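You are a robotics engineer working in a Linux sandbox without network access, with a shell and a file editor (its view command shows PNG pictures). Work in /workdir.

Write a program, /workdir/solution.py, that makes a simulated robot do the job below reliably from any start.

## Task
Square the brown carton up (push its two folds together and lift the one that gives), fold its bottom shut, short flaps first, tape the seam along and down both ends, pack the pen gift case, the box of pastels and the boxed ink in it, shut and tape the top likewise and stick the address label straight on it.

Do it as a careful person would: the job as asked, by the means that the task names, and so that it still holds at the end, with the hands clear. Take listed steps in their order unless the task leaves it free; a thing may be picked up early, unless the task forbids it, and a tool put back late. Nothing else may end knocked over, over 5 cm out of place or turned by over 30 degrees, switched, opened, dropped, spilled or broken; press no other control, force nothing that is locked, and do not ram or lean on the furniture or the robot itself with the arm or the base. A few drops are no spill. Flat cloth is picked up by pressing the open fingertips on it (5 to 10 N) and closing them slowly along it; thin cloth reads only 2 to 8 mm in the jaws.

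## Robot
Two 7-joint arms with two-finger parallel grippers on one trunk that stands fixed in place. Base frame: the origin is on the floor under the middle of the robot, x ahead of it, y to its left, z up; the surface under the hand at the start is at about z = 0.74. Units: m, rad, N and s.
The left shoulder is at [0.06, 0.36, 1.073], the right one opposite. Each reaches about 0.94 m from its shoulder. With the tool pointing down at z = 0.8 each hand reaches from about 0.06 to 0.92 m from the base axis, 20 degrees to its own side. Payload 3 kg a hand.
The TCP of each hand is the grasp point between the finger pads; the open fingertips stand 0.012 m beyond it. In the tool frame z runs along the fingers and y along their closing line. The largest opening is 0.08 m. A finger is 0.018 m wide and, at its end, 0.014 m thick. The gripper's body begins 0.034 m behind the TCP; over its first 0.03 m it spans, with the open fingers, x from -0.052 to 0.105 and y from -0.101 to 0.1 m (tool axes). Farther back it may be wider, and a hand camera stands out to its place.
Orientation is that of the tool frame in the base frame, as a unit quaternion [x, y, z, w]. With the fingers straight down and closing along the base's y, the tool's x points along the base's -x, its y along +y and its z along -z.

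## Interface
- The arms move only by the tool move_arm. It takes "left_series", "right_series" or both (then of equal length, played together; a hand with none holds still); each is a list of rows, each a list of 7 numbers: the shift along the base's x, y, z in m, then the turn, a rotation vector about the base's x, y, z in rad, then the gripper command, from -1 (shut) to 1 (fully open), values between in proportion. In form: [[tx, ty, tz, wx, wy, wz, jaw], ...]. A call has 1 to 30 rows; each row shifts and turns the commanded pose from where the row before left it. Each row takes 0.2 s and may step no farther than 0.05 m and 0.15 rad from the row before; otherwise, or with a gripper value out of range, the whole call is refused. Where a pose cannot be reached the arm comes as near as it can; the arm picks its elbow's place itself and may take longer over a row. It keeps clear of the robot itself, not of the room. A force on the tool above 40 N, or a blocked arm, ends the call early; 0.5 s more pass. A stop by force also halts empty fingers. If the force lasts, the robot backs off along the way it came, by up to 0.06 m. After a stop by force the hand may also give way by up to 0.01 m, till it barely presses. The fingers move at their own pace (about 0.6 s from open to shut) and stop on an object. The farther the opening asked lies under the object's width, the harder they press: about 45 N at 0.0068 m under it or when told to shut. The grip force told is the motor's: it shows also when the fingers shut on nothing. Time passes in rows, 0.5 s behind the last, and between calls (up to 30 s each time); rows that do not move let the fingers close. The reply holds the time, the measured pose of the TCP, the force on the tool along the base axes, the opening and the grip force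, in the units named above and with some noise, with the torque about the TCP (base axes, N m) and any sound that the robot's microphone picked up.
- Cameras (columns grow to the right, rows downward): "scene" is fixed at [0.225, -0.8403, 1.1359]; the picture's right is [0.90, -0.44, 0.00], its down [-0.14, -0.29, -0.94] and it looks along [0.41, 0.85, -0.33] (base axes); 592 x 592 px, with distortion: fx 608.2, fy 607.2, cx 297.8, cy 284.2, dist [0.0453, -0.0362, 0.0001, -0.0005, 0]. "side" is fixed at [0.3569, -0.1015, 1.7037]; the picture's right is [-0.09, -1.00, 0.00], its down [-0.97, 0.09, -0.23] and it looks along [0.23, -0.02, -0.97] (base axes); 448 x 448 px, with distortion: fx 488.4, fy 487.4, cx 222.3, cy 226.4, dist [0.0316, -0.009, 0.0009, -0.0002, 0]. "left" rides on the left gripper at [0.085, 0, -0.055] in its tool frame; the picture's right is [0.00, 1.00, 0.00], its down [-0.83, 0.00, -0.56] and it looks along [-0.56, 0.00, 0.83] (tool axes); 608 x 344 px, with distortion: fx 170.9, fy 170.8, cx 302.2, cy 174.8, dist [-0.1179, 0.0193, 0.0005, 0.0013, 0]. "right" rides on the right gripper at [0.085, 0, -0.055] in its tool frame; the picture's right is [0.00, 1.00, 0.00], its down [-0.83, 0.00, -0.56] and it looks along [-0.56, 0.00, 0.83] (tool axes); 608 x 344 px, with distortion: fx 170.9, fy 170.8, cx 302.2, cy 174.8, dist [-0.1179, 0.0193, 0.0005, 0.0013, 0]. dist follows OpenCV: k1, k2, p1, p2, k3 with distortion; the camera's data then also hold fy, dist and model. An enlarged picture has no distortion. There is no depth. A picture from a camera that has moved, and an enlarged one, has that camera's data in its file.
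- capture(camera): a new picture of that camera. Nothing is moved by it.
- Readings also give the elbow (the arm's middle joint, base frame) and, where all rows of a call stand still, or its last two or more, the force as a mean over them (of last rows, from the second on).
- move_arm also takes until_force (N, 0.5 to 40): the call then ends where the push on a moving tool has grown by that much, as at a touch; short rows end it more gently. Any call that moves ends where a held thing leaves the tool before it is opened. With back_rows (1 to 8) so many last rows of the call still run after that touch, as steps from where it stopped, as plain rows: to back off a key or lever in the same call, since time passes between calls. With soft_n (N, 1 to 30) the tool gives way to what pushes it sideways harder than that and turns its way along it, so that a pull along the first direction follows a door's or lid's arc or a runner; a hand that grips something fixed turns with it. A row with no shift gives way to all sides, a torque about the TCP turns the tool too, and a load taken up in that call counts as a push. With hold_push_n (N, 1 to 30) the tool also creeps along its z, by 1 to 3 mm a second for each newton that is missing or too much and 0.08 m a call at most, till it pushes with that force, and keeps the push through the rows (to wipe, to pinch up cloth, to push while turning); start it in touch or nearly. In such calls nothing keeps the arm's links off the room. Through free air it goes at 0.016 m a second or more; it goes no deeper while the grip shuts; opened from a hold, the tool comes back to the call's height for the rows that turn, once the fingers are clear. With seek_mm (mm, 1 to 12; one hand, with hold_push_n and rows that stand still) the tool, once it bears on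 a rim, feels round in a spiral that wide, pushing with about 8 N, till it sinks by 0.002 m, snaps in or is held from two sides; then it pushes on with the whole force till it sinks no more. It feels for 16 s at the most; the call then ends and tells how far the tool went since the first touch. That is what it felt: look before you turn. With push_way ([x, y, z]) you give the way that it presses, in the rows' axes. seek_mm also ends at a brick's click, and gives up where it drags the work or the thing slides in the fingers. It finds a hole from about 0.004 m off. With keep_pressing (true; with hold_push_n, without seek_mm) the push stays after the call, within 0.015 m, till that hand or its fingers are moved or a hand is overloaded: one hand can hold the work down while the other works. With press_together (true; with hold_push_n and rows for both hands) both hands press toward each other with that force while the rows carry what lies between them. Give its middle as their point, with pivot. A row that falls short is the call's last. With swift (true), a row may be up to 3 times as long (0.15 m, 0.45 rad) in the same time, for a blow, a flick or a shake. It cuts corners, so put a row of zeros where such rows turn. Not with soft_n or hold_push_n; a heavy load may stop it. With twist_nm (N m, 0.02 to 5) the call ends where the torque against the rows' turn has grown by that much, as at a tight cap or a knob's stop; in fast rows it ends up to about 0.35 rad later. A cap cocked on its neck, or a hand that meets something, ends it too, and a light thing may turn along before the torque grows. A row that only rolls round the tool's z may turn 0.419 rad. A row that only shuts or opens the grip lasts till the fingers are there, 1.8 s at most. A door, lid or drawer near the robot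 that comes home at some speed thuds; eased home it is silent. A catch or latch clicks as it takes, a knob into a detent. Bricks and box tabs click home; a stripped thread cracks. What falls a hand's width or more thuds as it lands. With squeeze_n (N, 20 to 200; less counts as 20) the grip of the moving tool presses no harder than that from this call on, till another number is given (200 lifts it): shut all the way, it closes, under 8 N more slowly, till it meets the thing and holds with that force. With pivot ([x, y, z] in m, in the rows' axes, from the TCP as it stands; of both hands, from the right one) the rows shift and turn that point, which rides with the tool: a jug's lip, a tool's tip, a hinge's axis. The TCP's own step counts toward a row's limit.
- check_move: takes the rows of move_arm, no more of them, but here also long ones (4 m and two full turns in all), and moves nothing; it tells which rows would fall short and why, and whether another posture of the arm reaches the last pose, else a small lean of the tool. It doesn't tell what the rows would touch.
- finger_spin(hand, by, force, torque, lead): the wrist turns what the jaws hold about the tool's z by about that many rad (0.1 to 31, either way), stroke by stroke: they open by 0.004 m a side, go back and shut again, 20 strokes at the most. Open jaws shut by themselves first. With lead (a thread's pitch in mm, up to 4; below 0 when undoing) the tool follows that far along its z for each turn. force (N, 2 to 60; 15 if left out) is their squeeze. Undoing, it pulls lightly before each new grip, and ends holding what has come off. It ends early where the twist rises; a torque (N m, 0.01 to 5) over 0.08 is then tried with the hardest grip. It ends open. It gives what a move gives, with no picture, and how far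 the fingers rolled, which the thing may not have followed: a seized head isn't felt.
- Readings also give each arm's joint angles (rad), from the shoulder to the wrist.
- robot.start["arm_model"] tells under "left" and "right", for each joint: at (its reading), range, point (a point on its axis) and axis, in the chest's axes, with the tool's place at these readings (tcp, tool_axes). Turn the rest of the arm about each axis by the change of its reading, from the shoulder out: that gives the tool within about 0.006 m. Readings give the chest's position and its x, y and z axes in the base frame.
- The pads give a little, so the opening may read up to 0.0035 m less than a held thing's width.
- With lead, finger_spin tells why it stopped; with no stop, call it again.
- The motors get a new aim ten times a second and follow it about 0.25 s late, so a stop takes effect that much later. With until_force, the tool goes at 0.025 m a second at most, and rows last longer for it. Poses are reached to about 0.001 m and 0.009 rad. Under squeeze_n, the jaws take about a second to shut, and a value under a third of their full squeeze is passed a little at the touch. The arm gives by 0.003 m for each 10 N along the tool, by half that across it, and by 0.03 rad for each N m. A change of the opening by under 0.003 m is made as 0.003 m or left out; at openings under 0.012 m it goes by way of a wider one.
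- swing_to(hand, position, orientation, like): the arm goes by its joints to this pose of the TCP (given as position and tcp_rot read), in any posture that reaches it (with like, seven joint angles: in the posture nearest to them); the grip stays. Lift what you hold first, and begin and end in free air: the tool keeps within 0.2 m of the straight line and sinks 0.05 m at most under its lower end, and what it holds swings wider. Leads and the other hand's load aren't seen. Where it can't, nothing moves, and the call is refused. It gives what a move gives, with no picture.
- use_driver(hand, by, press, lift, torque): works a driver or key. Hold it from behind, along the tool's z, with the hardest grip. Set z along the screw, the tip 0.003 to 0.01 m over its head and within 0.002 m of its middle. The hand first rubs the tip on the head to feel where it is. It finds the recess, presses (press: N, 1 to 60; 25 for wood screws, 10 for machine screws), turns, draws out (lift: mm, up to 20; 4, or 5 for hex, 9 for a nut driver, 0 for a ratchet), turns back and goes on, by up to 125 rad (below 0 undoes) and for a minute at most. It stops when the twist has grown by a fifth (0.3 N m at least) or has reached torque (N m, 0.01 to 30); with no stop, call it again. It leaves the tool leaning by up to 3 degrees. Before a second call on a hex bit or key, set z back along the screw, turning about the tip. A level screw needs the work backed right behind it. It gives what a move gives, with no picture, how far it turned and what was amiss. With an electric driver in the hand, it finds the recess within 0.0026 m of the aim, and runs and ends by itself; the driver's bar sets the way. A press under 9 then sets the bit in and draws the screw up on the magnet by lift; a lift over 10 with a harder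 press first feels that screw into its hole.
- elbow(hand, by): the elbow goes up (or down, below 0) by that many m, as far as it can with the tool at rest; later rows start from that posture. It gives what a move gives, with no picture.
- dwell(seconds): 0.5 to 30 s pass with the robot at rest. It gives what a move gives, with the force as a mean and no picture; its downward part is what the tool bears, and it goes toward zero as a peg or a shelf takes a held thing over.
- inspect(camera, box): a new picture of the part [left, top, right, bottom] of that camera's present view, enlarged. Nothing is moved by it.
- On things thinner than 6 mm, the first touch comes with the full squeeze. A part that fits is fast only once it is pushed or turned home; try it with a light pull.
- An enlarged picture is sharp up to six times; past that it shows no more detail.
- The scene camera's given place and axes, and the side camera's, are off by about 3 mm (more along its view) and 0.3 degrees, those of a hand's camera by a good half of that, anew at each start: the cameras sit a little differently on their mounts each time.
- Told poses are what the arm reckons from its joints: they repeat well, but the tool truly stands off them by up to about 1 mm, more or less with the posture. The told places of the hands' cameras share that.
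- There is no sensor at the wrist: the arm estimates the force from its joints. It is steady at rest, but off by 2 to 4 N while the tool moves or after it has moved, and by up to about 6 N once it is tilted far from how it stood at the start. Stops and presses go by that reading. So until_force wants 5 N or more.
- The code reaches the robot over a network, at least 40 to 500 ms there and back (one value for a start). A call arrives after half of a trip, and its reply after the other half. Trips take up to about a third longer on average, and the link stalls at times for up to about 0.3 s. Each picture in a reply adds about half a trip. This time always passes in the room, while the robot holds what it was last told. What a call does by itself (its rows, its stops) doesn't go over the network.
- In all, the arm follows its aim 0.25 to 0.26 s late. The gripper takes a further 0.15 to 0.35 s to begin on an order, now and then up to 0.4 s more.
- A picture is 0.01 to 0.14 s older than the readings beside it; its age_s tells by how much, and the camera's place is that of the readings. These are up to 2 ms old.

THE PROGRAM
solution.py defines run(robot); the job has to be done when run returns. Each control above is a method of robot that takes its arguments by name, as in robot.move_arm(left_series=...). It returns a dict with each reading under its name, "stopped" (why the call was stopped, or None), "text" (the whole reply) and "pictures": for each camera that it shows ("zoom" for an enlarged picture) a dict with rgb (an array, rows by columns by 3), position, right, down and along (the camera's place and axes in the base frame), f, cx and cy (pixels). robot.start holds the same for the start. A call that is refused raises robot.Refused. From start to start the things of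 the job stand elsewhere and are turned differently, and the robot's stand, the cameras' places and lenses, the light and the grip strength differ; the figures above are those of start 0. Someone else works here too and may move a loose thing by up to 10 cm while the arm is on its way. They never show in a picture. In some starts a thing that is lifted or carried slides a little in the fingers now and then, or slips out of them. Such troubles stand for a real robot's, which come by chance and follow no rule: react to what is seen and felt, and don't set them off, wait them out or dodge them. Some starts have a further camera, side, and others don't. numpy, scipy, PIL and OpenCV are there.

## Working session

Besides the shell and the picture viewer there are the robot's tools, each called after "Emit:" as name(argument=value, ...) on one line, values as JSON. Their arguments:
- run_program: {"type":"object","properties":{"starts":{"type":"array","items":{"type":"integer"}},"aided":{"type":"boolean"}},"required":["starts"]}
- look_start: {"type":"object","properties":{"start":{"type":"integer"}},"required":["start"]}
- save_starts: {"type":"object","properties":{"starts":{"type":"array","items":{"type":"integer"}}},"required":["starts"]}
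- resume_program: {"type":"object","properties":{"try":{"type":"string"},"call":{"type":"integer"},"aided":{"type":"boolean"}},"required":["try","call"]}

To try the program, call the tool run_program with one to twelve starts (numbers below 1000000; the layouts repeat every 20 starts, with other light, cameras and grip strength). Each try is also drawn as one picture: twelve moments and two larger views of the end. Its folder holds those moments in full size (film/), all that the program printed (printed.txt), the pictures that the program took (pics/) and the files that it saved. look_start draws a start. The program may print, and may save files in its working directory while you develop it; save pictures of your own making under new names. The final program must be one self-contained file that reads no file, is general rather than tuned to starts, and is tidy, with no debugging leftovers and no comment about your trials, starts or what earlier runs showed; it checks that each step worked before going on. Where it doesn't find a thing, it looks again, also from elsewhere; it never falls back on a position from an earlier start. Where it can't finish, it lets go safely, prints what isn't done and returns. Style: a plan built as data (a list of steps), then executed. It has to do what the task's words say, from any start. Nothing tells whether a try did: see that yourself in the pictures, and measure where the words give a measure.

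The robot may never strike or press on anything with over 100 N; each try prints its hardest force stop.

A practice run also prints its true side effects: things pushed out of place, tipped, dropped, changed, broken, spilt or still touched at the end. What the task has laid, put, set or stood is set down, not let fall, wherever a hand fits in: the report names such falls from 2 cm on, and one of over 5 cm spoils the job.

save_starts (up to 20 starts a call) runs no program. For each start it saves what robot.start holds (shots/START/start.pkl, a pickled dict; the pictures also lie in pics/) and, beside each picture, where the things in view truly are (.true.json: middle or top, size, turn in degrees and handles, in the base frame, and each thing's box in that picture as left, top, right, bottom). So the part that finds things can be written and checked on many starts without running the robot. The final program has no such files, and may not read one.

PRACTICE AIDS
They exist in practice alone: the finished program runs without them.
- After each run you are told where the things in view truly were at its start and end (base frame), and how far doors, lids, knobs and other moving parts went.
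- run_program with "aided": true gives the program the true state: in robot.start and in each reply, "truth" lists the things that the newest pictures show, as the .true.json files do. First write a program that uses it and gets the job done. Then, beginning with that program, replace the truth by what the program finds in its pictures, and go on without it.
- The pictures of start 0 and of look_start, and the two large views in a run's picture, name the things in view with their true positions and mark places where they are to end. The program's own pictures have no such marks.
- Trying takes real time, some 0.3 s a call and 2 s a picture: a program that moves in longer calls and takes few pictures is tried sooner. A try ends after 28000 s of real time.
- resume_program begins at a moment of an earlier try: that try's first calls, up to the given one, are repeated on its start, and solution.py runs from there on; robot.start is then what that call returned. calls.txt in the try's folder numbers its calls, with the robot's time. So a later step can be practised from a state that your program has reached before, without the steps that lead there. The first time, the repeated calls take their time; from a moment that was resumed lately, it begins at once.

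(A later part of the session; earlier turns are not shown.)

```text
truly, at the start (base frame, m): brown carton middle [0.556, -0.183, 0.742], turned -110.0 degrees; pen gift case middle [0.381, 0.051, 0.753], turned -110.0 degrees; brown carton inside top [0.516, -0.169, 0.813], turned -110.0 degrees; box of pastels middle [0.541, 0.152, 0.752], turned 157.0 degrees; boxed ink middle [0.476, 0.026, 0.766], turned 99.0 degrees; address label middle [0.605, 0.022, 0.815], turned -84.0 degrees; brown carton back wall middle [0.508, -0.315, 0.751], turned to 178.0 degrees (shut 90.0, open 0.0); brown carton back bottom flap middle [0.429, -0.286, 0.751], turned to 0.0 degrees (shut 90.0, open 0.0); brown carton right bottom flap middle [0.421, -0.32, 0.744], turned to -0.0 degrees (shut 90.0, open 0.0); brown carton back top flap middle [0.586, -0.344, 0.751], turned to 0.0 degrees (shut 90.0, open 0.0); brown carton front bottom flap middle [0.477, -0.155, 0.742], turned to 0.0 degrees (shut 90.0, open 0.0); brown carton front top flap middle [0.635, -0.212, 0.742], turned to 0.0 degrees (shut 90.0, open 0.0); brown carton left wall middle [0.568, -0.151, 0.748], turned to 2.0 degrees (shut 90.0, open 0.0); brown carton left bottom flap middle [0.493, -0.123, 0.748], turned to 0.0 degrees (shut 90.0, open 0.0); brown carton left top flap middle [0.643, -0.178, 0.748], turned to 0.0 degrees (shut 90.0, open 0.0); blue tape gun middle [0.635, -0.559, 0.769], turned 11.0 degrees
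truly, at the end (base frame, m): brown carton middle [0.442, -0.199, 0.79], turned 20.0 degrees; pen gift case middle [0.467, -0.3, 0.768], turned 33.0 degrees; brown carton inside top [0.467, -0.266, 0.748], turned 20.0 degrees; box of pastels middle [0.441, -0.255, 0.758], turned -144.0 degrees; boxed ink middle [0.467, -0.25, 0.793], turned 112.0 degrees; address label middle [0.605, 0.022, 0.815], turned -84.0 degrees; brown carton back top flap middle [0.494, -0.339, 0.873], turned to -8.8 degrees (shut 90.0, open 0.0); brown carton left top flap middle [0.399, -0.292, 0.843], turned to 75.8 degrees (shut 90.0, open 0.0); brown carton back wall middle [0.492, -0.334, 0.79], turned to 90.1 degrees (shut 90.0, open 0.0); brown carton left wall middle [0.367, -0.304, 0.79], turned to 89.9 degrees (shut 90.0, open 0.0); blue tape gun middle [0.639, -0.556, 0.769], turned 12.0 degrees; brown carton right top flap middle [0.535, -0.241, 0.844], turned to 74.8 degrees (shut 90.0, open 0.0); brown carton front top flap middle [0.44, -0.194, 0.873], turned to -8.8 degrees (shut 90.0, open 0.0); brown carton left bottom flap middle [0.4, -0.291, 0.745], turned to 89.7 degrees (shut 90.0, open 0.0); brown carton back bottom flap middle [0.479, -0.3, 0.742], turned to 90.1 degrees (shut 90.0, open 0.0); label feeder middle [0.631, 0.024, 0.777], turned -84.0 degrees
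truly, parts that move: brown carton back wall turns from 90 (shut) to 0 (open) degrees: 178 at the start, 45 to 178 on the way, 90.1 at the end; brown carton back bottom flap turns from 90 (shut) to 0 (open) degrees: 0 at the start, 0 to 90.4 on the way, 90.1 at the end; brown carton right bottom flap turns from 90 (shut) to 0 (open) degrees: -0 at the start, -0 to 159.7 on the way, 89.8 at the end; brown carton back top flap turns from 90 (shut) to 0 (open) degrees: 0 at the start, -135.3 to 11.5 on the way, -8.8 at the end; brown carton front bottom flap turns from 90 (shut) to 0 (open) degrees: 0 at the start, 0 to 90.4 on the way, 90.1 at the end; brown carton front top flap turns from 90 (shut) to 0 (open) degrees: 0 at the start, -136.5 to 11.6 on the way, -8.8 at the end; brown carton left wall turns from 90 (shut) to 0 (open) degrees: 2 at the start, 2 to 135 on the way, 89.9 at the end; brown carton left bottom flap turns from 90 (shut) to 0 (open) degrees: 0 at the start, 0 to 161.5 on the way, 89.7 at the end
legs [[61], [59]]
pack the pen case: stopped in row 5 (left hand): the held thing left the tool; the commanded pose is now the 
pack the ink: stopped in row 5 (left hand): the held thing left the tool; the commanded pose is now the 
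fold the top's long flaps: stopped in row 4 (left hand): the force on the tool passed its limit at 56 N (the readings
fold the top's long flaps: stopped in row 4 (left hand): the force on the tool passed its limit at 55 N (the readings
fold the top's long flaps: stopped in row 4 (left hand): the force on the tool passed its limit at 62 N (the readings
fold the top's long flaps: stopped in row 4 (left hand): the force on the tool passed its limit at 59 N (the readings
fold the top's long flaps: stopped in row 4 (left hand): the force on the tool passed its limit at 54 N (the readings
Not done: fold the top's long flaps

start 167: the program ran to its end; ended at 1057 s after 523 calls; force stops 0; side effects: none; picture: runs/140_start167/film.png
truly, at the start (base frame, m): brown carton middle [0.44, -0.12, 0.742], turned -90.0 degrees; pen gift case middle [0.35, 0.125, 0.753], turned -93.0 degrees; brown carton inside top [0.398, -0.12, 0.813], turned -90.0 degrees; box of pastels middle [0.454, 0.168, 0.752], turned -32.0 degrees; boxed ink middle [0.462, 0.046, 0.766], turned -64.0 degrees; address label middle [0.56, 0.15, 0.815], turned -90.0 degrees; brown carton back top flap middle [0.524, -0.26, 0.751], turned to 0.0 degrees (shut 90.0, open 0.0); brown carton back wall middle [0.44, -0.26, 0.751], turned to 178.0 degrees (shut 90.0, open 0.0); label feeder middle [0.586, 0.15, 0.777], turned -90.0 degrees; carton leaflet middle [0.784, -0.19, 0.873], turned -90.0 degrees; brown carton front top flap middle [0.524, -0.12, 0.742], turned to 0.0 degrees (shut 90.0, open 0.0); blue tape gun middle [0.479, -0.511, 0.769], turned 10.0 degrees; brown carton back bottom flap middle [0.356, -0.26, 0.751], turned to 0.0 degrees (shut 90.0, open 0.0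); brown carton left top flap middle [0.52, -0.085, 0.748], turned to 0.0 degrees (shut 90.0, open 0.0); brown carton left wall middle [0.44, -0.085, 0.748], turned to 2.0 degrees (shut 90.0, open 0.0); brown carton front bottom flap middle [0.356, -0.12, 0.742], turned to 0.0 degrees (shut 90.0, open 0.0)
truly, at the end (base frame, m): brown carton middle [0.433, -0.196, 0.79], turned 40.0 degrees; pen gift case middle [0.492, -0.281, 0.76], turned 51.0 degrees; box of pastels middle [0.452, -0.248, 0.758], turned 54.0 degrees; boxed ink middle [0.472, -0.234, 0.798], turned -51.0 degrees; address label middle [0.467, -0.232, 0.84], turned -50.0 degrees; blue tape gun middle [0.486, -0.508, 0.769], turned 11.0 degrees; label feeder middle [0.586, 0.15, 0.777], turned -90.0 degrees; brown carton left top flap middle [0.425, -0.295, 0.834], turned to 90.0 degrees (shut 90.0, open 0.0); brown carton left wall middle [0.398, -0.319, 0.79], turned to 88.8 degrees (shut 90.0, open 0.0); brown carton back top flap middle [0.504, -0.277, 0.838], turned to 90.3 degrees (shut 90.0, open 0.0); brown carton back wall middle [0.527, -0.304, 0.79], turned to 91.2 degrees (shut 90.0, open 0.0); brown carton front top flap middle [0.455, -0.223, 0.838], turned to 90.3 degrees (shut 90.0, open 0.0); green picture leaf middle [0.635, -0.722, 0.756], turned 0.0 degrees; brown carton left bottom flap middle [0.425, -0.295, 0.745], turned to 89.7 degrees (shut 90.0, open 0.0); brown carton right top flap middle [0.535, -0.204, 0.834], turned to 90.0 degrees (shut 90.0, open 0.0); brown carton back bottom flap middle [0.504, -0.277, 0.742], turned to 90.0 degrees (shut 90.0, open 0.0)
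truly, parts that move: brown carton back top flap turns from 90 (shut) to 0 (open) degrees: 0 at the start, -135.8 to 90.4 on the way, 90.3 at the end; brown carton back wall turns from 90 (shut) to 0 (open) degrees: 178 at the start, 45 to 178 on the way, 91.2 at the end; brown carton front top flap turns from 90 (shut) to 0 (open) degrees: 0 at the start, -133.7 to 90.4 on the way, 90.3 at the end; brown carton back bottom flap turns from 90 (shut) to 0 (open) degrees: 0 at the start, -0.2 to 90.3 on the way, 90 at the end; brown carton left top flap turns from 90 (shut) to 0 (open) degrees: 0 at the start, 0 to 147 on the way, 90 at the end; brown carton left wall turns from 90 (shut) to 0 (open) degrees: 2 at the start, 2 to 135 on the way, 88.8 at the end; brown carton front bottom flap turns from 90 (shut) to 0 (open) degrees: 0 at the start, 0 to 90.4 on the way, 90 at the end; brown carton left bottom flap turns from 90 (shut) to 0 (open) degrees: 0 at the start, 0 to 157.4 on the way, 89.7 at the end
legs [[57], [60]]
legs [[], []]
Done.

start 170: the program ran to its end; ended at 1203 s after 560 calls; force stops 0; side effects: none; picture: runs/140_start170/film.png
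truly, at the start (base frame, m): brown carton middle [0.471, -0.139, 0.742], turned -96.0 degrees; pen gift case middle [0.321, 0.082, 0.753], turned -116.0 degrees; brown carton inside top [0.429, -0.135, 0.813], turned -96.0 degrees; box of pastels middle [0.496, 0.192, 0.752], turned -91.0 degrees; boxed ink middle [0.496, 0.05, 0.766], turned -5.0 degrees; address label middle [0.572, 0.111, 0.815], turned -91.0 degrees; label feeder middle [0.598, 0.111, 0.777], turned -91.0 degrees; brown carton back wall middle [0.457, -0.278, 0.751], turned to 178.0 degrees (shut 90.0, open 0.0); brown carton back top flap middle [0.541, -0.286, 0.751], turned to 0.0 degrees (shut 90.0, open 0.0); brown carton front top flap middle [0.554, -0.147, 0.742], turned to 0.0 degrees (shut 90.0, open 0.0); brown carton left top flap middle [0.554, -0.111, 0.748], turned to 0.0 degrees (shut 90.0, open 0.0); brown carton right top flap middle [0.533, -0.321, 0.744], turned to -0.0 degrees (shut 90.0, open 0.0); brown carton left wall middle [0.474, -0.104, 0.748], turned to 2.0 degrees (shut 90.0, open 0.0); brown carton right wall middle [0.454, -0.313, 0.744], turned to 2.0 degrees (shut 90.0, open 0.0); brown carton back bottom flap middle [0.374, -0.27, 0.751], turned to 0.0 degrees (shut 90.0, open 0.0); brown carton front bottom flap middle [0.388, -0.13, 0.742], turned to 0.0 degrees (shut 90.0, open 0.0)
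truly, at the end (base frame, m): brown carton middle [0.436, -0.177, 0.79], turned 39.0 degrees; pen gift case middle [0.494, -0.265, 0.76], turned 50.0 degrees; brown carton inside top [0.481, -0.233, 0.748], turned 39.0 degrees; box of pastels middle [0.451, -0.232, 0.758], turned -127.0 degrees; boxed ink middle [0.474, -0.214, 0.798], turned 40.0 degrees; address label middle [0.469, -0.211, 0.84], turned -51.0 degrees; blue tape gun middle [0.575, -0.519, 0.769], turned 15.0 degrees; brown carton left top flap middle [0.426, -0.277, 0.834], turned to 90.0 degrees (shut 90.0, open 0.0); label feeder middle [0.598, 0.111, 0.777], turned -91.0 degrees; brown carton left wall middle [0.398, -0.3, 0.79], turned to 89.4 degrees (shut 90.0, open 0.0); brown carton back top flap middle [0.505, -0.26, 0.838], turned to 90.3 degrees (shut 90.0, open 0.0); brown carton back wall middle [0.527, -0.288, 0.79], turned to 90.6 degrees (shut 90.0, open 0.0); green picture leaf middle [0.635, -0.722, 0.756], turned 0.0 degrees; brown carton front top flap middle [0.458, -0.205, 0.838], turned to 90.3 degrees (shut 90.0, open 0.0); brown carton left bottom flap middle [0.426, -0.277, 0.745], turned to 89.7 degrees (shut 90.0, open 0.0)
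truly, parts that move: brown carton back wall turns from 90 (shut) to 0 (open) degrees: 178 at the start, 45 to 178 on the way, 90.6 at the end; brown carton back top flap turns from 90 (shut) to 0 (open) degrees: 0 at the start, -134.7 to 90.4 on the way, 90.3 at the end; brown carton front top flap turns from 90 (shut) to 0 (open) degrees: 0 at the start, -135.5 to 90.4 on the way, 90.3 at the end; brown carton left top flap turns from 90 (shut) to 0 (open) degrees: 0 at the start, 0 to 146.8 on the way, 90 at the end; brown carton right top flap turns from 90 (shut) to 0 (open) degrees: -0 at the start, -0 to 146.3 on the way, 90 at the end; brown carton left wall turns from 90 (shut) to 0 (open) degrees: 2 at the start, 2 to 135 on the way, 89.4 at the end; brown carton right wall turns from 90 (shut) to 0 (open) degrees: 2 at the start, 2 to 135 on the way, 89.4 at the end; brown carton back bottom flap turns from 90 (shut) to 0 (open) degrees: 0 at the start, 0 to 90.3 on the way, 90 at the end
legs [[58], [56]]
pack the pastels: left hand out of reach, approached as far as the arm can: row 9 (row 9: joint 1, 7 at its 
legs [[], []]
Done.

start 171: the program ran to its end; ended at 1151 s after 546 calls; force stops 0; side effects: none; picture: runs/140_start171/film.png
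truly, at the start (base frame, m): pen gift case middle [0.44, 0.055, 0.753], turned -104.0 degrees; brown carton inside top [0.528, -0.263, 0.813], turned -91.0 degrees; box of pastels middle [0.556, 0.069, 0.752], turned -92.0 degrees; boxed ink middle [0.537, -0.065, 0.766], turned 165.0 degrees; address label middle [0.647, 0.003, 0.815], turned -104.0 degrees; brown carton back bottom flap middle [0.485, -0.403, 0.751], turned to 0.0 degrees (shut 90.0, open 0.0); brown carton right bottom flap middle [0.488, -0.438, 0.744], turned to -0.0 degrees (shut 90.0, open 0.0); brown carton back wall middle [0.568, -0.404, 0.751], turned to 178.0 degrees (shut 90.0, open 0.0); brown carton front bottom flap middle [0.487, -0.263, 0.742], turned to 0.0 degrees (shut 90.0, open 0.0); brown carton right wall middle [0.568, -0.439, 0.744], turned to 2.0 degrees (shut 90.0, open 0.0); brown carton left bottom flap middle [0.491, -0.228, 0.748], turned to 0.0 degrees (shut 90.0, open 0.0); brown carton left wall middle [0.571, -0.229, 0.748], turned to 2.0 degrees (shut 90.0, open 0.0); brown carton back top flap middle [0.652, -0.405, 0.751], turned to 0.0 degrees (shut 90.0, open 0.0); brown carton right top flap middle [0.648, -0.44, 0.744], turned to -0.0 degrees (shut 90.0, open 0.0); brown carton front top flap middle [0.654, -0.265, 0.742], turned to 0.0 degrees (shut 90.0, open 0.0); brown carton left top flap middle [0.651, -0.23, 0.748], turned to 0.0 degrees (shut 90.0, open 0.0)
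truly, at the end (base frame, m): brown carton middle [0.448, -0.194, 0.79], turned 39.0 degrees; pen gift case middle [0.504, -0.283, 0.76], turned 49.0 degrees; brown carton inside top [0.493, -0.25, 0.748], turned 39.0 degrees; box of pastels middle [0.464, -0.249, 0.758], turned 53.0 degrees; boxed ink middle [0.485, -0.237, 0.798], turned 39.0 degrees; address label middle [0.479, -0.229, 0.84], turned -52.0 degrees; brown carton left top flap middle [0.438, -0.293, 0.834], turned to 90.0 degrees (shut 90.0, open 0.0); brown carton left wall middle [0.411, -0.316, 0.79], turned to 88.7 degrees (shut 90.0, open 0.0); brown carton back top flap middle [0.518, -0.277, 0.838], turned to 90.3 degrees (shut 90.0, open 0.0); blue tape gun middle [0.621, -0.594, 0.769], turned -2.0 degrees; brown carton back wall middle [0.54, -0.305, 0.79], turned to 91.3 degrees (shut 90.0, open 0.0); brown carton front top flap middle [0.471, -0.222, 0.838], turned to 90.3 degrees (shut 90.0, open 0.0); brown carton left bottom flap middle [0.438, -0.293, 0.745], turned to 89.7 degrees (shut 90.0, open 0.0)
truly, parts that move: brown carton back bottom flap turns from 90 (shut) to 0 (open) degrees: 0 at the start, 0 to 90.4 on the way, 90 at the end; brown carton right bottom flap turns from 90 (shut) to 0 (open) degrees: -0 at the start, -0 to 160.1 on the way, 89.7 at the end; brown carton back wall turns from 90 (shut) to 0 (open) degrees: 178 at the start, 45 to 178 on the way, 91.3 at the end; brown carton front bottom flap turns from 90 (shut) to 0 (open) degrees: 0 at the start, 0 to 90.4 on the way, 90 at the end; brown carton right wall turns from 90 (shut) to 0 (open) degrees: 2 at the start, 2 to 135 on the way, 88.7 at the end; brown carton left bottom flap turns from 90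 (shut) to 0 (open) degrees: 0 at the start, 0 to 158 on the way, 89.7 at the end; brown carton left wall turns from 90 (shut) to 0 (open) degrees: 2 at the start, 2 to 135 on the way, 88.7 at the end; brown carton back top flap turns from 90 (shut) to 0 (open) degrees: 0 at the start, -133.8 to 90.3 on the way, 90.3 at the end
legs [[61], [56]]
legs [[], []]
Done.

start 172: the program ran to its end; ended at 1100 s after 530 calls; force stops 0; side effects: none; picture: runs/140_start172/film.png
truly, at the start (base frame, m): brown carton middle [0.485, -0.092, 0.742], turned -88.0 degrees; pen gift case middle [0.374, 0.213, 0.753], turned -95.0 degrees; brown carton inside top [0.443, -0.094, 0.813], turned -88.0 degrees; box of pastels middle [0.483, 0.235, 0.752], turned -71.0 degrees; boxed ink middle [0.561, 0.119, 0.766], turned -131.0 degrees; address label middle [0.645, 0.208, 0.815], turned -87.0 degrees; brown carton back top flap middle [0.574, -0.228, 0.751], turned to 0.0 degrees (shut 90.0, open 0.0); brown carton right top flap middle [0.572, -0.263, 0.744], turned to -0.0 degrees (shut 90.0, open 0.0); brown carton back wall middle [0.491, -0.232, 0.751], turned to 178.0 degrees (shut 90.0, open 0.0); carton leaflet middle [0.774, -0.095, 0.873], turned -93.0 degrees; brown carton right wall middle [0.492, -0.267, 0.744], turned to 2.0 degrees (shut 90.0, open 0.0); brown carton front top flap middle [0.568, -0.088, 0.742], turned to 0.0 degrees (shut 90.0, open 0.0); label feeder middle [0.671, 0.209, 0.777], turned -87.0 degrees; brown carton left top flap middle [0.563, -0.054, 0.748], turned to 0.0 degrees (shut 90.0, open 0.0); brown carton back bottom flap middle [0.407, -0.235, 0.751], turned to 0.0 degrees (shut 90.0, open 0.0);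 blue tape gun middle [0.527, -0.447, 0.769], turned 22.0 degrees
truly, at the end (base frame, m): brown carton middle [0.424, -0.177, 0.79], turned 40.0 degrees; pen gift case middle [0.483, -0.265, 0.76], turned 52.0 degrees; brown carton inside top [0.47, -0.232, 0.748], turned 40.0 degrees; box of pastels middle [0.439, -0.23, 0.758], turned 55.0 degrees; boxed ink middle [0.462, -0.219, 0.798], turned -140.0 degrees; address label middle [0.463, -0.213, 0.84], turned -49.0 degrees; blue tape gun middle [0.531, -0.444, 0.769], turned 23.0 degrees; brown carton left top flap middle [0.416, -0.278, 0.834], turned to 90.0 degrees (shut 90.0, open 0.0); brown carton left wall middle [0.389, -0.301, 0.79], turned to 89.7 degrees (shut 90.0, open 0.0); brown carton back top flap middle [0.494, -0.259, 0.838], turned to 90.3 degrees (shut 90.0, open 0.0); label feeder middle [0.671, 0.209, 0.777], turned -87.0 degrees; brown carton back wall middle [0.517, -0.287, 0.79], turned to 90.3 degrees (shut 90.0, open 0.0); brown carton front top flap middle [0.447, -0.204, 0.838], turned to 90.3 degrees (shut 90.0, open 0.0); brown carton left bottom flap middle [0.416, -0.278, 0.745], turned to 89.7 degrees (shut 90.0, open 0.0); green picture leaf middle [0.685, -0.672, 0.756], turned 0.0 degrees
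truly, parts that move: brown carton back top flap turns from 90 (shut) to 0 (open) degrees: 0 at the start, -136.6 to 90.4 on the way, 90.3 at the end; brown carton right top flap turns from 90 (shut) to 0 (open) degrees: -0 at the start, -0 to 146 on the way, 90 at the end; brown carton back wall turns from 90 (shut) to 0 (open) degrees: 178 at the start, 45 to 178 on the way, 90.3 at the end; brown carton right wall turns from 90 (shut) to 0 (open) degrees: 2 at the start, 2 to 135 on the way, 89.7 at the end; brown carton front top flap turns from 90 (shut) to 0 (open) degrees: 0 at the start, -136.3 to 90.4 on the way, 90.3 at the end; brown carton left top flap turns from 90 (shut) to 0 (open) degrees: 0 at the start, 0 to 147.6 on the way, 90 at the end; brown carton back bottom flap turns from 90 (shut) to 0 (open) degrees: 0 at the start, 0 to 90.4 on the way, 90 at the end; brown carton left bottom flap turns from 90 (shut) to 0 (open) degrees: 0 at the start, 0 to 161.6 on the way, 89.7 at the end
legs [[60], [54]]
legs [[], []]
Done.

start 174: the program ran to its end; ended at 1088 s after 540 calls; force stops 1, the hardest at 40 N; side effects: none; picture: runs/140_start174/film.png
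truly, at the start (base frame, m): brown carton middle [0.601, -0.124, 0.742], turned -120.0 degrees; pen gift case middle [0.475, 0.101, 0.753], turned -102.0 degrees; brown carton inside top [0.564, -0.103, 0.813], turned -120.0 degrees; box of pastels middle [0.612, 0.072, 0.752], turned -55.0 degrees; boxed ink middle [0.759, -0.057, 0.766], turned -30.0 degrees; address label middle [0.737, 0.1, 0.815], turned -85.0 degrees; label feeder middle [0.763, 0.102, 0.777], turned -85.0 degrees; brown carton back wall middle [0.531, -0.246, 0.751], turned to 178.0 degrees (shut 90.0, open 0.0); brown carton back top flap middle [0.604, -0.287, 0.751], turned to 0.0 degrees (shut 90.0, open 0.0); brown carton right bottom flap middle [0.445, -0.236, 0.744], turned to -0.0 degrees (shut 90.0, open 0.0); brown carton back bottom flap middle [0.459, -0.204, 0.751], turned to 0.0 degrees (shut 90.0, open 0.0); blue tape gun middle [0.654, -0.514, 0.769], turned 18.0 degrees; brown carton front top flap middle [0.674, -0.166, 0.742], turned to 0.0 degrees (shut 90.0, open 0.0); brown carton left bottom flap middle [0.549, -0.054, 0.748], turned to 0.0 degrees (shut 90.0, open 0.0); brown carton left top flap middle [0.688, -0.133, 0.748], turned to 0.0 degrees (shut 90.0, open 0.0); brown carton left wall middle [0.618, -0.094, 0.748], turned to 2.0 degrees (shut 90.0, open 0.0)
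truly, at the end (base frame, m): brown carton middle [0.483, -0.152, 0.79], turned 34.0 degrees; pen gift case middle [0.535, -0.243, 0.76], turned 45.0 degrees; brown carton inside top [0.524, -0.212, 0.748], turned 34.0 degrees; box of pastels middle [0.495, -0.207, 0.758], turned 48.0 degrees; boxed ink middle [0.52, -0.194, 0.798], turned 125.0 degrees; address label middle [0.517, -0.188, 0.84], turned -55.0 degrees; brown carton left top flap middle [0.466, -0.251, 0.834], turned to 90.0 degrees (shut 90.0, open 0.0); blue tape gun middle [0.657, -0.514, 0.769], turned 18.0 degrees; brown carton left wall middle [0.437, -0.271, 0.79], turned to 88.8 degrees (shut 90.0, open 0.0); brown carton back top flap middle [0.547, -0.24, 0.838], turned to 90.3 degrees (shut 90.0, open 0.0); brown carton back wall middle [0.567, -0.269, 0.79], turned to 91.2 degrees (shut 90.0, open 0.0)
truly, parts that move: brown carton back wall turns from 90 (shut) to 0 (open) degrees: 178 at the start, 45 to 178 on the way, 91.2 at the end; brown carton back top flap turns from 90 (shut) to 0 (open) degrees: 0 at the start, -135.3 to 90.4 on the way, 90.3 at the end; brown carton right bottom flap turns from 90 (shut) to 0 (open) degrees: -0 at the start, -0 to 166.9 on the way, 89.7 at the end; brown carton back bottom flap turns from 90 (shut) to 0 (open) degrees: 0 at the start, -0.1 to 90.4 on the way, 90 at the end; brown carton front top flap turns from 90 (shut) to 0 (open) degrees: 0 at the start, -136.4 to 90.3 on the way, 90.3 at the end; brown carton left bottom flap turns from 90 (shut) to 0 (open) degrees: 0 at the start, 0 to 155.6 on the way, 89.7 at the end; brown carton left top flap turns from 90 (shut) to 0 (open) degrees: 0 at the start, 0 to 147.2 on the way, 90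 at the end; brown carton left wall turns from 90 (shut) to 0 (open) degrees: 2 at the start, 2 to 135 on the way, 88.8 at the end
legs [[60], [60]]
legs [[], []]
Done.

start 175: the program ran to its end; ended at 1099 s after 548 calls; force stops 0; side effects: none; picture: runs/140_start175/film.png
truly, at the start (base frame, m): pen gift case middle [0.391, 0.054, 0.753], turned -81.0 degrees; brown carton inside top [0.435, -0.253, 0.813], turned -92.0 degrees; box of pastels middle [0.493, 0.088, 0.752], turned -50.0 degrees; boxed ink middle [0.499, -0.033, 0.766], turned 167.0 degrees; address label middle [0.676, 0.021, 0.815], turned -76.0 degrees; brown carton back wall middle [0.471, -0.394, 0.751], turned to 178.0 degrees (shut 90.0, open 0.0); brown carton right wall middle [0.47, -0.429, 0.744], turned to 2.0 degrees (shut 90.0, open 0.0); brown carton back top flap middle [0.555, -0.398, 0.751], turned to 0.0 degrees (shut 90.0, open 0.0); brown carton right top flap middle [0.55, -0.432, 0.744], turned to -0.0 degrees (shut 90.0, open 0.0); brown carton right bottom flap middle [0.39, -0.426, 0.744], turned to -0.0 degrees (shut 90.0, open 0.0); brown carton back bottom flap middle [0.388, -0.391, 0.751], turned to 0.0 degrees (shut 90.0, open 0.0); blue tape gun middle [0.609, -0.6, 0.769], turned 2.0 degrees; brown carton front top flap middle [0.561, -0.258, 0.742], turned to 0.0 degrees (shut 90.0, open 0.0); brown carton left wall middle [0.478, -0.219, 0.748], turned to 2.0 degrees (shut 90.0, open 0.0); brown carton left top flap middle [0.558, -0.223, 0.748], turned to 0.0 degrees (shut 90.0, open 0.0); brown carton front bottom flap middle [0.393, -0.251, 0.742], turned to 0.0 degrees (shut 90.0, open 0.0)
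truly, at the end (base frame, m): brown carton middle [0.449, -0.228, 0.79], turned 35.0 degrees; pen gift case middle [0.506, -0.312, 0.76], turned 46.0 degrees; brown carton inside top [0.49, -0.287, 0.748], turned 35.0 degrees; box of pastels middle [0.457, -0.285, 0.758], turned 49.0 degrees; boxed ink middle [0.482, -0.272, 0.798], turned -146.0 degrees; address label middle [0.482, -0.265, 0.84], turned -55.0 degrees; brown carton left top flap middle [0.432, -0.327, 0.834], turned to 90.0 degrees (shut 90.0, open 0.0); brown carton back top flap middle [0.511, -0.316, 0.838], turned to 90.3 degrees (shut 90.0, open 0.0); brown carton left wall middle [0.403, -0.347, 0.79], turned to 89.6 degrees (shut 90.0, open 0.0); brown carton back wall middle [0.532, -0.345, 0.79], turned to 90.4 degrees (shut 90.0, open 0.0); blue tape gun middle [0.612, -0.602, 0.769], turned 2.0 degrees; brown carton front top flap middle [0.47, -0.257, 0.838], turned to 90.3 degrees (shut 90.0, open 0.0); brown carton left bottom flap middle [0.432, -0.327, 0.745], turned to 89.7 degrees (shut 90.0, open 0.0); brown carton right top flap middle [0.549, -0.246, 0.834], turned to 90.0 degrees (shut 90.0, open 0.0); brown carton back bottom flap middle [0.511, -0.316, 0.742], turned to 90.0 degrees (shut 90.0, open 0.0)
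truly, parts that move: brown carton back wall turns from 90 (shut) to 0 (open) degrees: 178 at the start, 45 to 178 on the way, 90.4 at the end; brown carton right wall turns from 90 (shut) to 0 (open) degrees: 2 at the start, 2 to 135 on the way, 89.6 at the end; brown carton back top flap turns from 90 (shut) to 0 (open) degrees: 0 at the start, -135.4 to 90.4 on the way, 90.3 at the end; brown carton right top flap turns from 90 (shut) to 0 (open) degrees: -0 at the start, -0 to 147.4 on the way, 90 at the end; brown carton right bottom flap turns from 90 (shut) to 0 (open) degrees: -0 at the start, -0 to 165.7 on the way, 89.8 at the end; brown carton back bottom flap turns from 90 (shut) to 0 (open) degrees: 0 at the start, 0 to 90.4 on the way, 90 at the end; brown carton front top flap turns from 90 (shut) to 0 (open) degrees: 0 at the start, -137 to 90.3 on the way, 90.3 at the end; brown carton left wall turns from 90 (shut) to 0 (open) degrees: 2 at the start, 2 to 135 on the way, 89.6 at the end
legs [[63], [60]]
pack the pen case: something is in the hand's way
legs [[], []]
Done.

start 176: the program ran to its end; ended at 115 s after 66 calls; force stops 0; side effects: none; picture: runs/140_start176/film.png
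truly, at the start (base frame, m): brown carton middle [0.59, -0.17, 0.742], turned -90.0 degrees; pen gift case middle [0.5, 0.075, 0.753], turned -93.0 degrees; brown carton inside top [0.548, -0.17, 0.813], turned -90.0 degrees; box of pastels middle [0.595, 0.125, 0.752], turned -86.0 degrees; boxed ink middle [0.63, 0.029, 0.766], turned 76.0 degrees; address label middle [0.71, 0.1, 0.815], turned -90.0 degrees; label feeder middle [0.736, 0.1, 0.777], turned -90.0 degrees; brown carton back bottom flap middle [0.506, -0.31, 0.751], turned to 0.0 degrees (shut 90.0, open 0.0); brown carton back wall middle [0.59, -0.31, 0.751], turned to 178.0 degrees (shut 90.0, open 0.0); brown carton front bottom flap middle [0.506, -0.17, 0.742], turned to 0.0 degrees (shut 90.0, open 0.0); brown carton right bottom flap middle [0.51, -0.345, 0.744], turned to -0.0 degrees (shut 90.0, open 0.0); brown carton left bottom flap middle [0.51, -0.135, 0.748], turned to 0.0 degrees (shut 90.0, open 0.0); brown carton right wall middle [0.59, -0.345, 0.744], turned to 2.0 degrees (shut 90.0, open 0.0); brown carton left wall middle [0.59, -0.135, 0.748], turned to 2.0 degrees (shut 90.0, open 0.0); brown carton back top flap middle [0.674, -0.31, 0.751], turned to 0.0 degrees (shut 90.0, open 0.0); brown carton front top flap middle [0.674, -0.17, 0.742], turned to 0.0 degrees (shut 90.0, open 0.0)
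truly, at the end (base frame, m): brown carton middle [0.59, -0.17, 0.742], turned -90.0 degrees; pen gift case middle [0.5, 0.075, 0.753], turned -93.0 degrees; brown carton inside top [0.548, -0.17, 0.813], turned -90.0 degrees; box of pastels middle [0.594, 0.125, 0.752], turned -36.0 degrees; boxed ink middle [0.63, 0.029, 0.766], turned 76.0 degrees; address label middle [0.71, 0.1, 0.815], turned -90.0 degrees; label feeder middle [0.736, 0.1, 0.777], turned -90.0 degrees; brown carton left wall middle [0.59, -0.135, 0.748], turned to 2.0 degrees (shut 90.0, open 0.0); brown carton left bottom flap middle [0.51, -0.135, 0.748], turned to 0.0 degrees (shut 90.0, open 0.0); brown carton left top flap middle [0.67, -0.135, 0.748], turned to 0.0 degrees (shut 90.0, open 0.0); brown carton front bottom flap middle [0.506, -0.17, 0.742], turned to 0.0 degrees (shut 90.0, open 0.0); brown carton front top flap middle [0.674, -0.17, 0.742], turned to 0.0 degrees (shut 90.0, open 0.0)
truly, parts that move: brown carton back bottom flap turns from 90 (shut) to 0 (open) degrees: 0 at the start, 0 to 0 on the way, 0 at the end; brown carton back wall turns from 90 (shut) to 0 (open) degrees: 178 at the start, 178 to 178 on the way, 178 at the end; brown carton front bottom flap turns from 90 (shut) to 0 (open) degrees: 0 at the start, 0 to 0 on the way, 0 at the end; brown carton right bottom flap turns from 90 (shut) to 0 (open) degrees: -0 at the start, -0 to -0 on the way, -0 at the end; brown carton left bottom flap turns from 90 (shut) to 0 (open) degrees: 0 at the start, 0 to 0 on the way, 0 at the end; brown carton right wall turns from 90 (shut) to 0 (open) degrees: 2 at the start, 2 to 2 on the way, 2 at the end; brown carton left wall turns from 90 (shut) to 0 (open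) degrees: 2 at the start, 2 to 2 on the way, 2 at the end; brown carton back top flap turns from 90 (shut) to 0 (open) degrees: 0 at the start, 0 to 0 on the way, 0 at the end
make room: left hand out of reach, approached as far as the arm can: row 5 (row 5: joint 5, 6 at its 
back off: left hand out of reach, approached as far as the arm can: row 1 (row 1: joint 5, 6 at its 
make room: left hand out of reach, approached as far as the arm can: row 1 (row 1: joint 5, 6 at its 
back off: left hand out of reach, approached as far as the arm can: row 1 (row 1: joint 5, 6 at its 
make room: left hand out of reach, approached as far as the arm can: row 1 (row 1: joint 5, 6 at its 
back off: left hand out of reach, approached as far as the arm can: row 1 (row 1: joint 5, 6 at its 
make room: left hand out of reach, approached as far as the arm can: row 1 (row 1: joint 5, 6 at its 
back off: left hand out of reach, approached as far as the arm can: row 1 (row 1: joint 5, 6 at its 
make room: left hand out of reach, approached as far as the arm can: row 1 (row 1: joint 5, 6 at its 
back off: left hand out of reach, approached as far as the arm can: row 2 (row 2: joint 5, 6 at its 
let go: left hand out of reach, approached as far as the arm can: row 2 (row 2: joint 5, 6 at its 
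Not done: make room

start 179: the program ran to its end; ended at 1096 s after 543 calls; force stops 0; side effects: none; picture: runs/140_start179/film.png
truly, at the start (base frame, m): brown carton middle [0.582, -0.252, 0.742], turned -124.0 degrees; pen gift case middle [0.419, 0.047, 0.753], turned 96.0 degrees; brown carton inside top [0.547, -0.228, 0.813], turned -124.0 degrees; box of pastels middle [0.516, 0.018, 0.752], turned 66.0 degrees; boxed ink middle [0.653, -0.064, 0.766], turned 116.0 degrees; address label middle [0.658, 0.081, 0.815], turned -89.0 degrees; label feeder middle [0.684, 0.081, 0.777], turned -89.0 degrees; brown carton back wall middle [0.504, -0.368, 0.751], turned to 178.0 degrees (shut 90.0, open 0.0); brown carton back bottom flap middle [0.435, -0.321, 0.751], turned to 0.0 degrees (shut 90.0, open 0.0); brown carton right bottom flap middle [0.418, -0.352, 0.744], turned to -0.0 degrees (shut 90.0, open 0.0); brown carton back top flap middle [0.574, -0.415, 0.751], turned to 0.0 degrees (shut 90.0, open 0.0); brown carton left bottom flap middle [0.536, -0.178, 0.748], turned to 0.0 degrees (shut 90.0, open 0.0); brown carton front bottom flap middle [0.513, -0.205, 0.742], turned to 0.0 degrees (shut 90.0, open 0.0); brown carton left wall middle [0.602, -0.223, 0.748], turned to 2.0 degrees (shut 90.0, open 0.0); brown carton front top flap middle [0.652, -0.299, 0.742], turned to 0.0 degrees (shut 90.0, open 0.0); blue tape gun middle [0.565, -0.566, 0.769], turned 23.0 degrees
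truly, at the end (base frame, m): brown carton middle [0.46, -0.211, 0.79], turned 34.0 degrees; pen gift case middle [0.512, -0.301, 0.76], turned -133.0 degrees; brown carton inside top [0.501, -0.27, 0.748], turned 34.0 degrees; box of pastels middle [0.471, -0.268, 0.758], turned 48.0 degrees; boxed ink middle [0.496, -0.255, 0.798], turned -145.0 degrees; address label middle [0.495, -0.249, 0.84], turned -57.0 degrees; brown carton left top flap middle [0.443, -0.309, 0.834], turned to 90.0 degrees (shut 90.0, open 0.0); blue tape gun middle [0.574, -0.566, 0.769], turned 23.0 degrees; brown carton left wall middle [0.414, -0.33, 0.79], turned to 89.0 degrees (shut 90.0, open 0.0); brown carton back top flap middle [0.523, -0.298, 0.838], turned to 90.3 degrees (shut 90.0, open 0.0); brown carton back wall middle [0.544, -0.328, 0.79], turned to 91.0 degrees (shut 90.0, open 0.0); brown carton front top flap middle [0.481, -0.24, 0.838], turned to 90.3 degrees (shut 90.0, open 0.0); brown carton left bottom flap middle [0.443, -0.309, 0.745], turned to 89.7 degrees (shut 90.0, open 0.0); brown carton right top flap middle [0.561, -0.229, 0.834], turned to 90.0 degrees (shut 90.0, open 0.0); label feeder middle [0.684, 0.081, 0.777], turned -89.0 degrees; brown carton back bottom flap middle [0.523, -0.298, 0.742], turned to 90.0 degrees (shut 90.0, open 0.0)
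truly, parts that move: brown carton back wall turns from 90 (shut) to 0 (open) degrees: 178 at the start, 45 to 178 on the way, 91 at the end; brown carton back bottom flap turns from 90 (shut) to 0 (open) degrees: 0 at the start, 0 to 90.4 on the way, 90 at the end; brown carton right bottom flap turns from 90 (shut) to 0 (open) degrees: -0 at the start, -0 to 157.9 on the way, 89.7 at the end; brown carton back top flap turns from 90 (shut) to 0 (open) degrees: 0 at the start, -134.6 to 90.4 on the way, 90.3 at the end; brown carton left bottom flap turns from 90 (shut) to 0 (open) degrees: 0 at the start, 0 to 160.9 on the way, 89.7 at the end; brown carton front bottom flap turns from 90 (shut) to 0 (open) degrees: 0 at the start, 0 to 90.3 on the way, 90 at the end; brown carton left wall turns from 90 (shut) to 0 (open) degrees: 2 at the start, 2 to 135 on the way, 89 at the end; brown carton front top flap turns from 90 (shut) to 0 (open) degrees: 0 at the start, -137.1 to 90.3 on the way, 90.3 at the end
stand it bottom up: it found no way there; nothing moved
legs [[61], [64]]
legs [[], []]
Done.
```

```bash
cd /workdir && ls && wc -l src/* && ls -d runs/* 2>/dev/null | tail -15; ls | head -50
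```

```text
dev
pics
runs
shots
solution.py
src
start0
tmp
  210 src/a_base.py
  163 src/b_vision.py
  225 src/c_motion.py
  236 src/d_find.py
  216 src/e_poses.py
  248 src/f_room.py
  632 src/g_job.py
 1930 total
runs/137_start81
runs/138_start81
runs/139_start84
runs/140_start160
runs/140_start161
runs/140_start162
runs/140_start163
runs/140_start167
runs/140_start170
runs/140_start171
runs/140_start172
runs/140_start174
runs/140_start175
runs/140_start176
runs/140_start179
dev
pics
runs
shots
solution.py
src
start0
tmp
```

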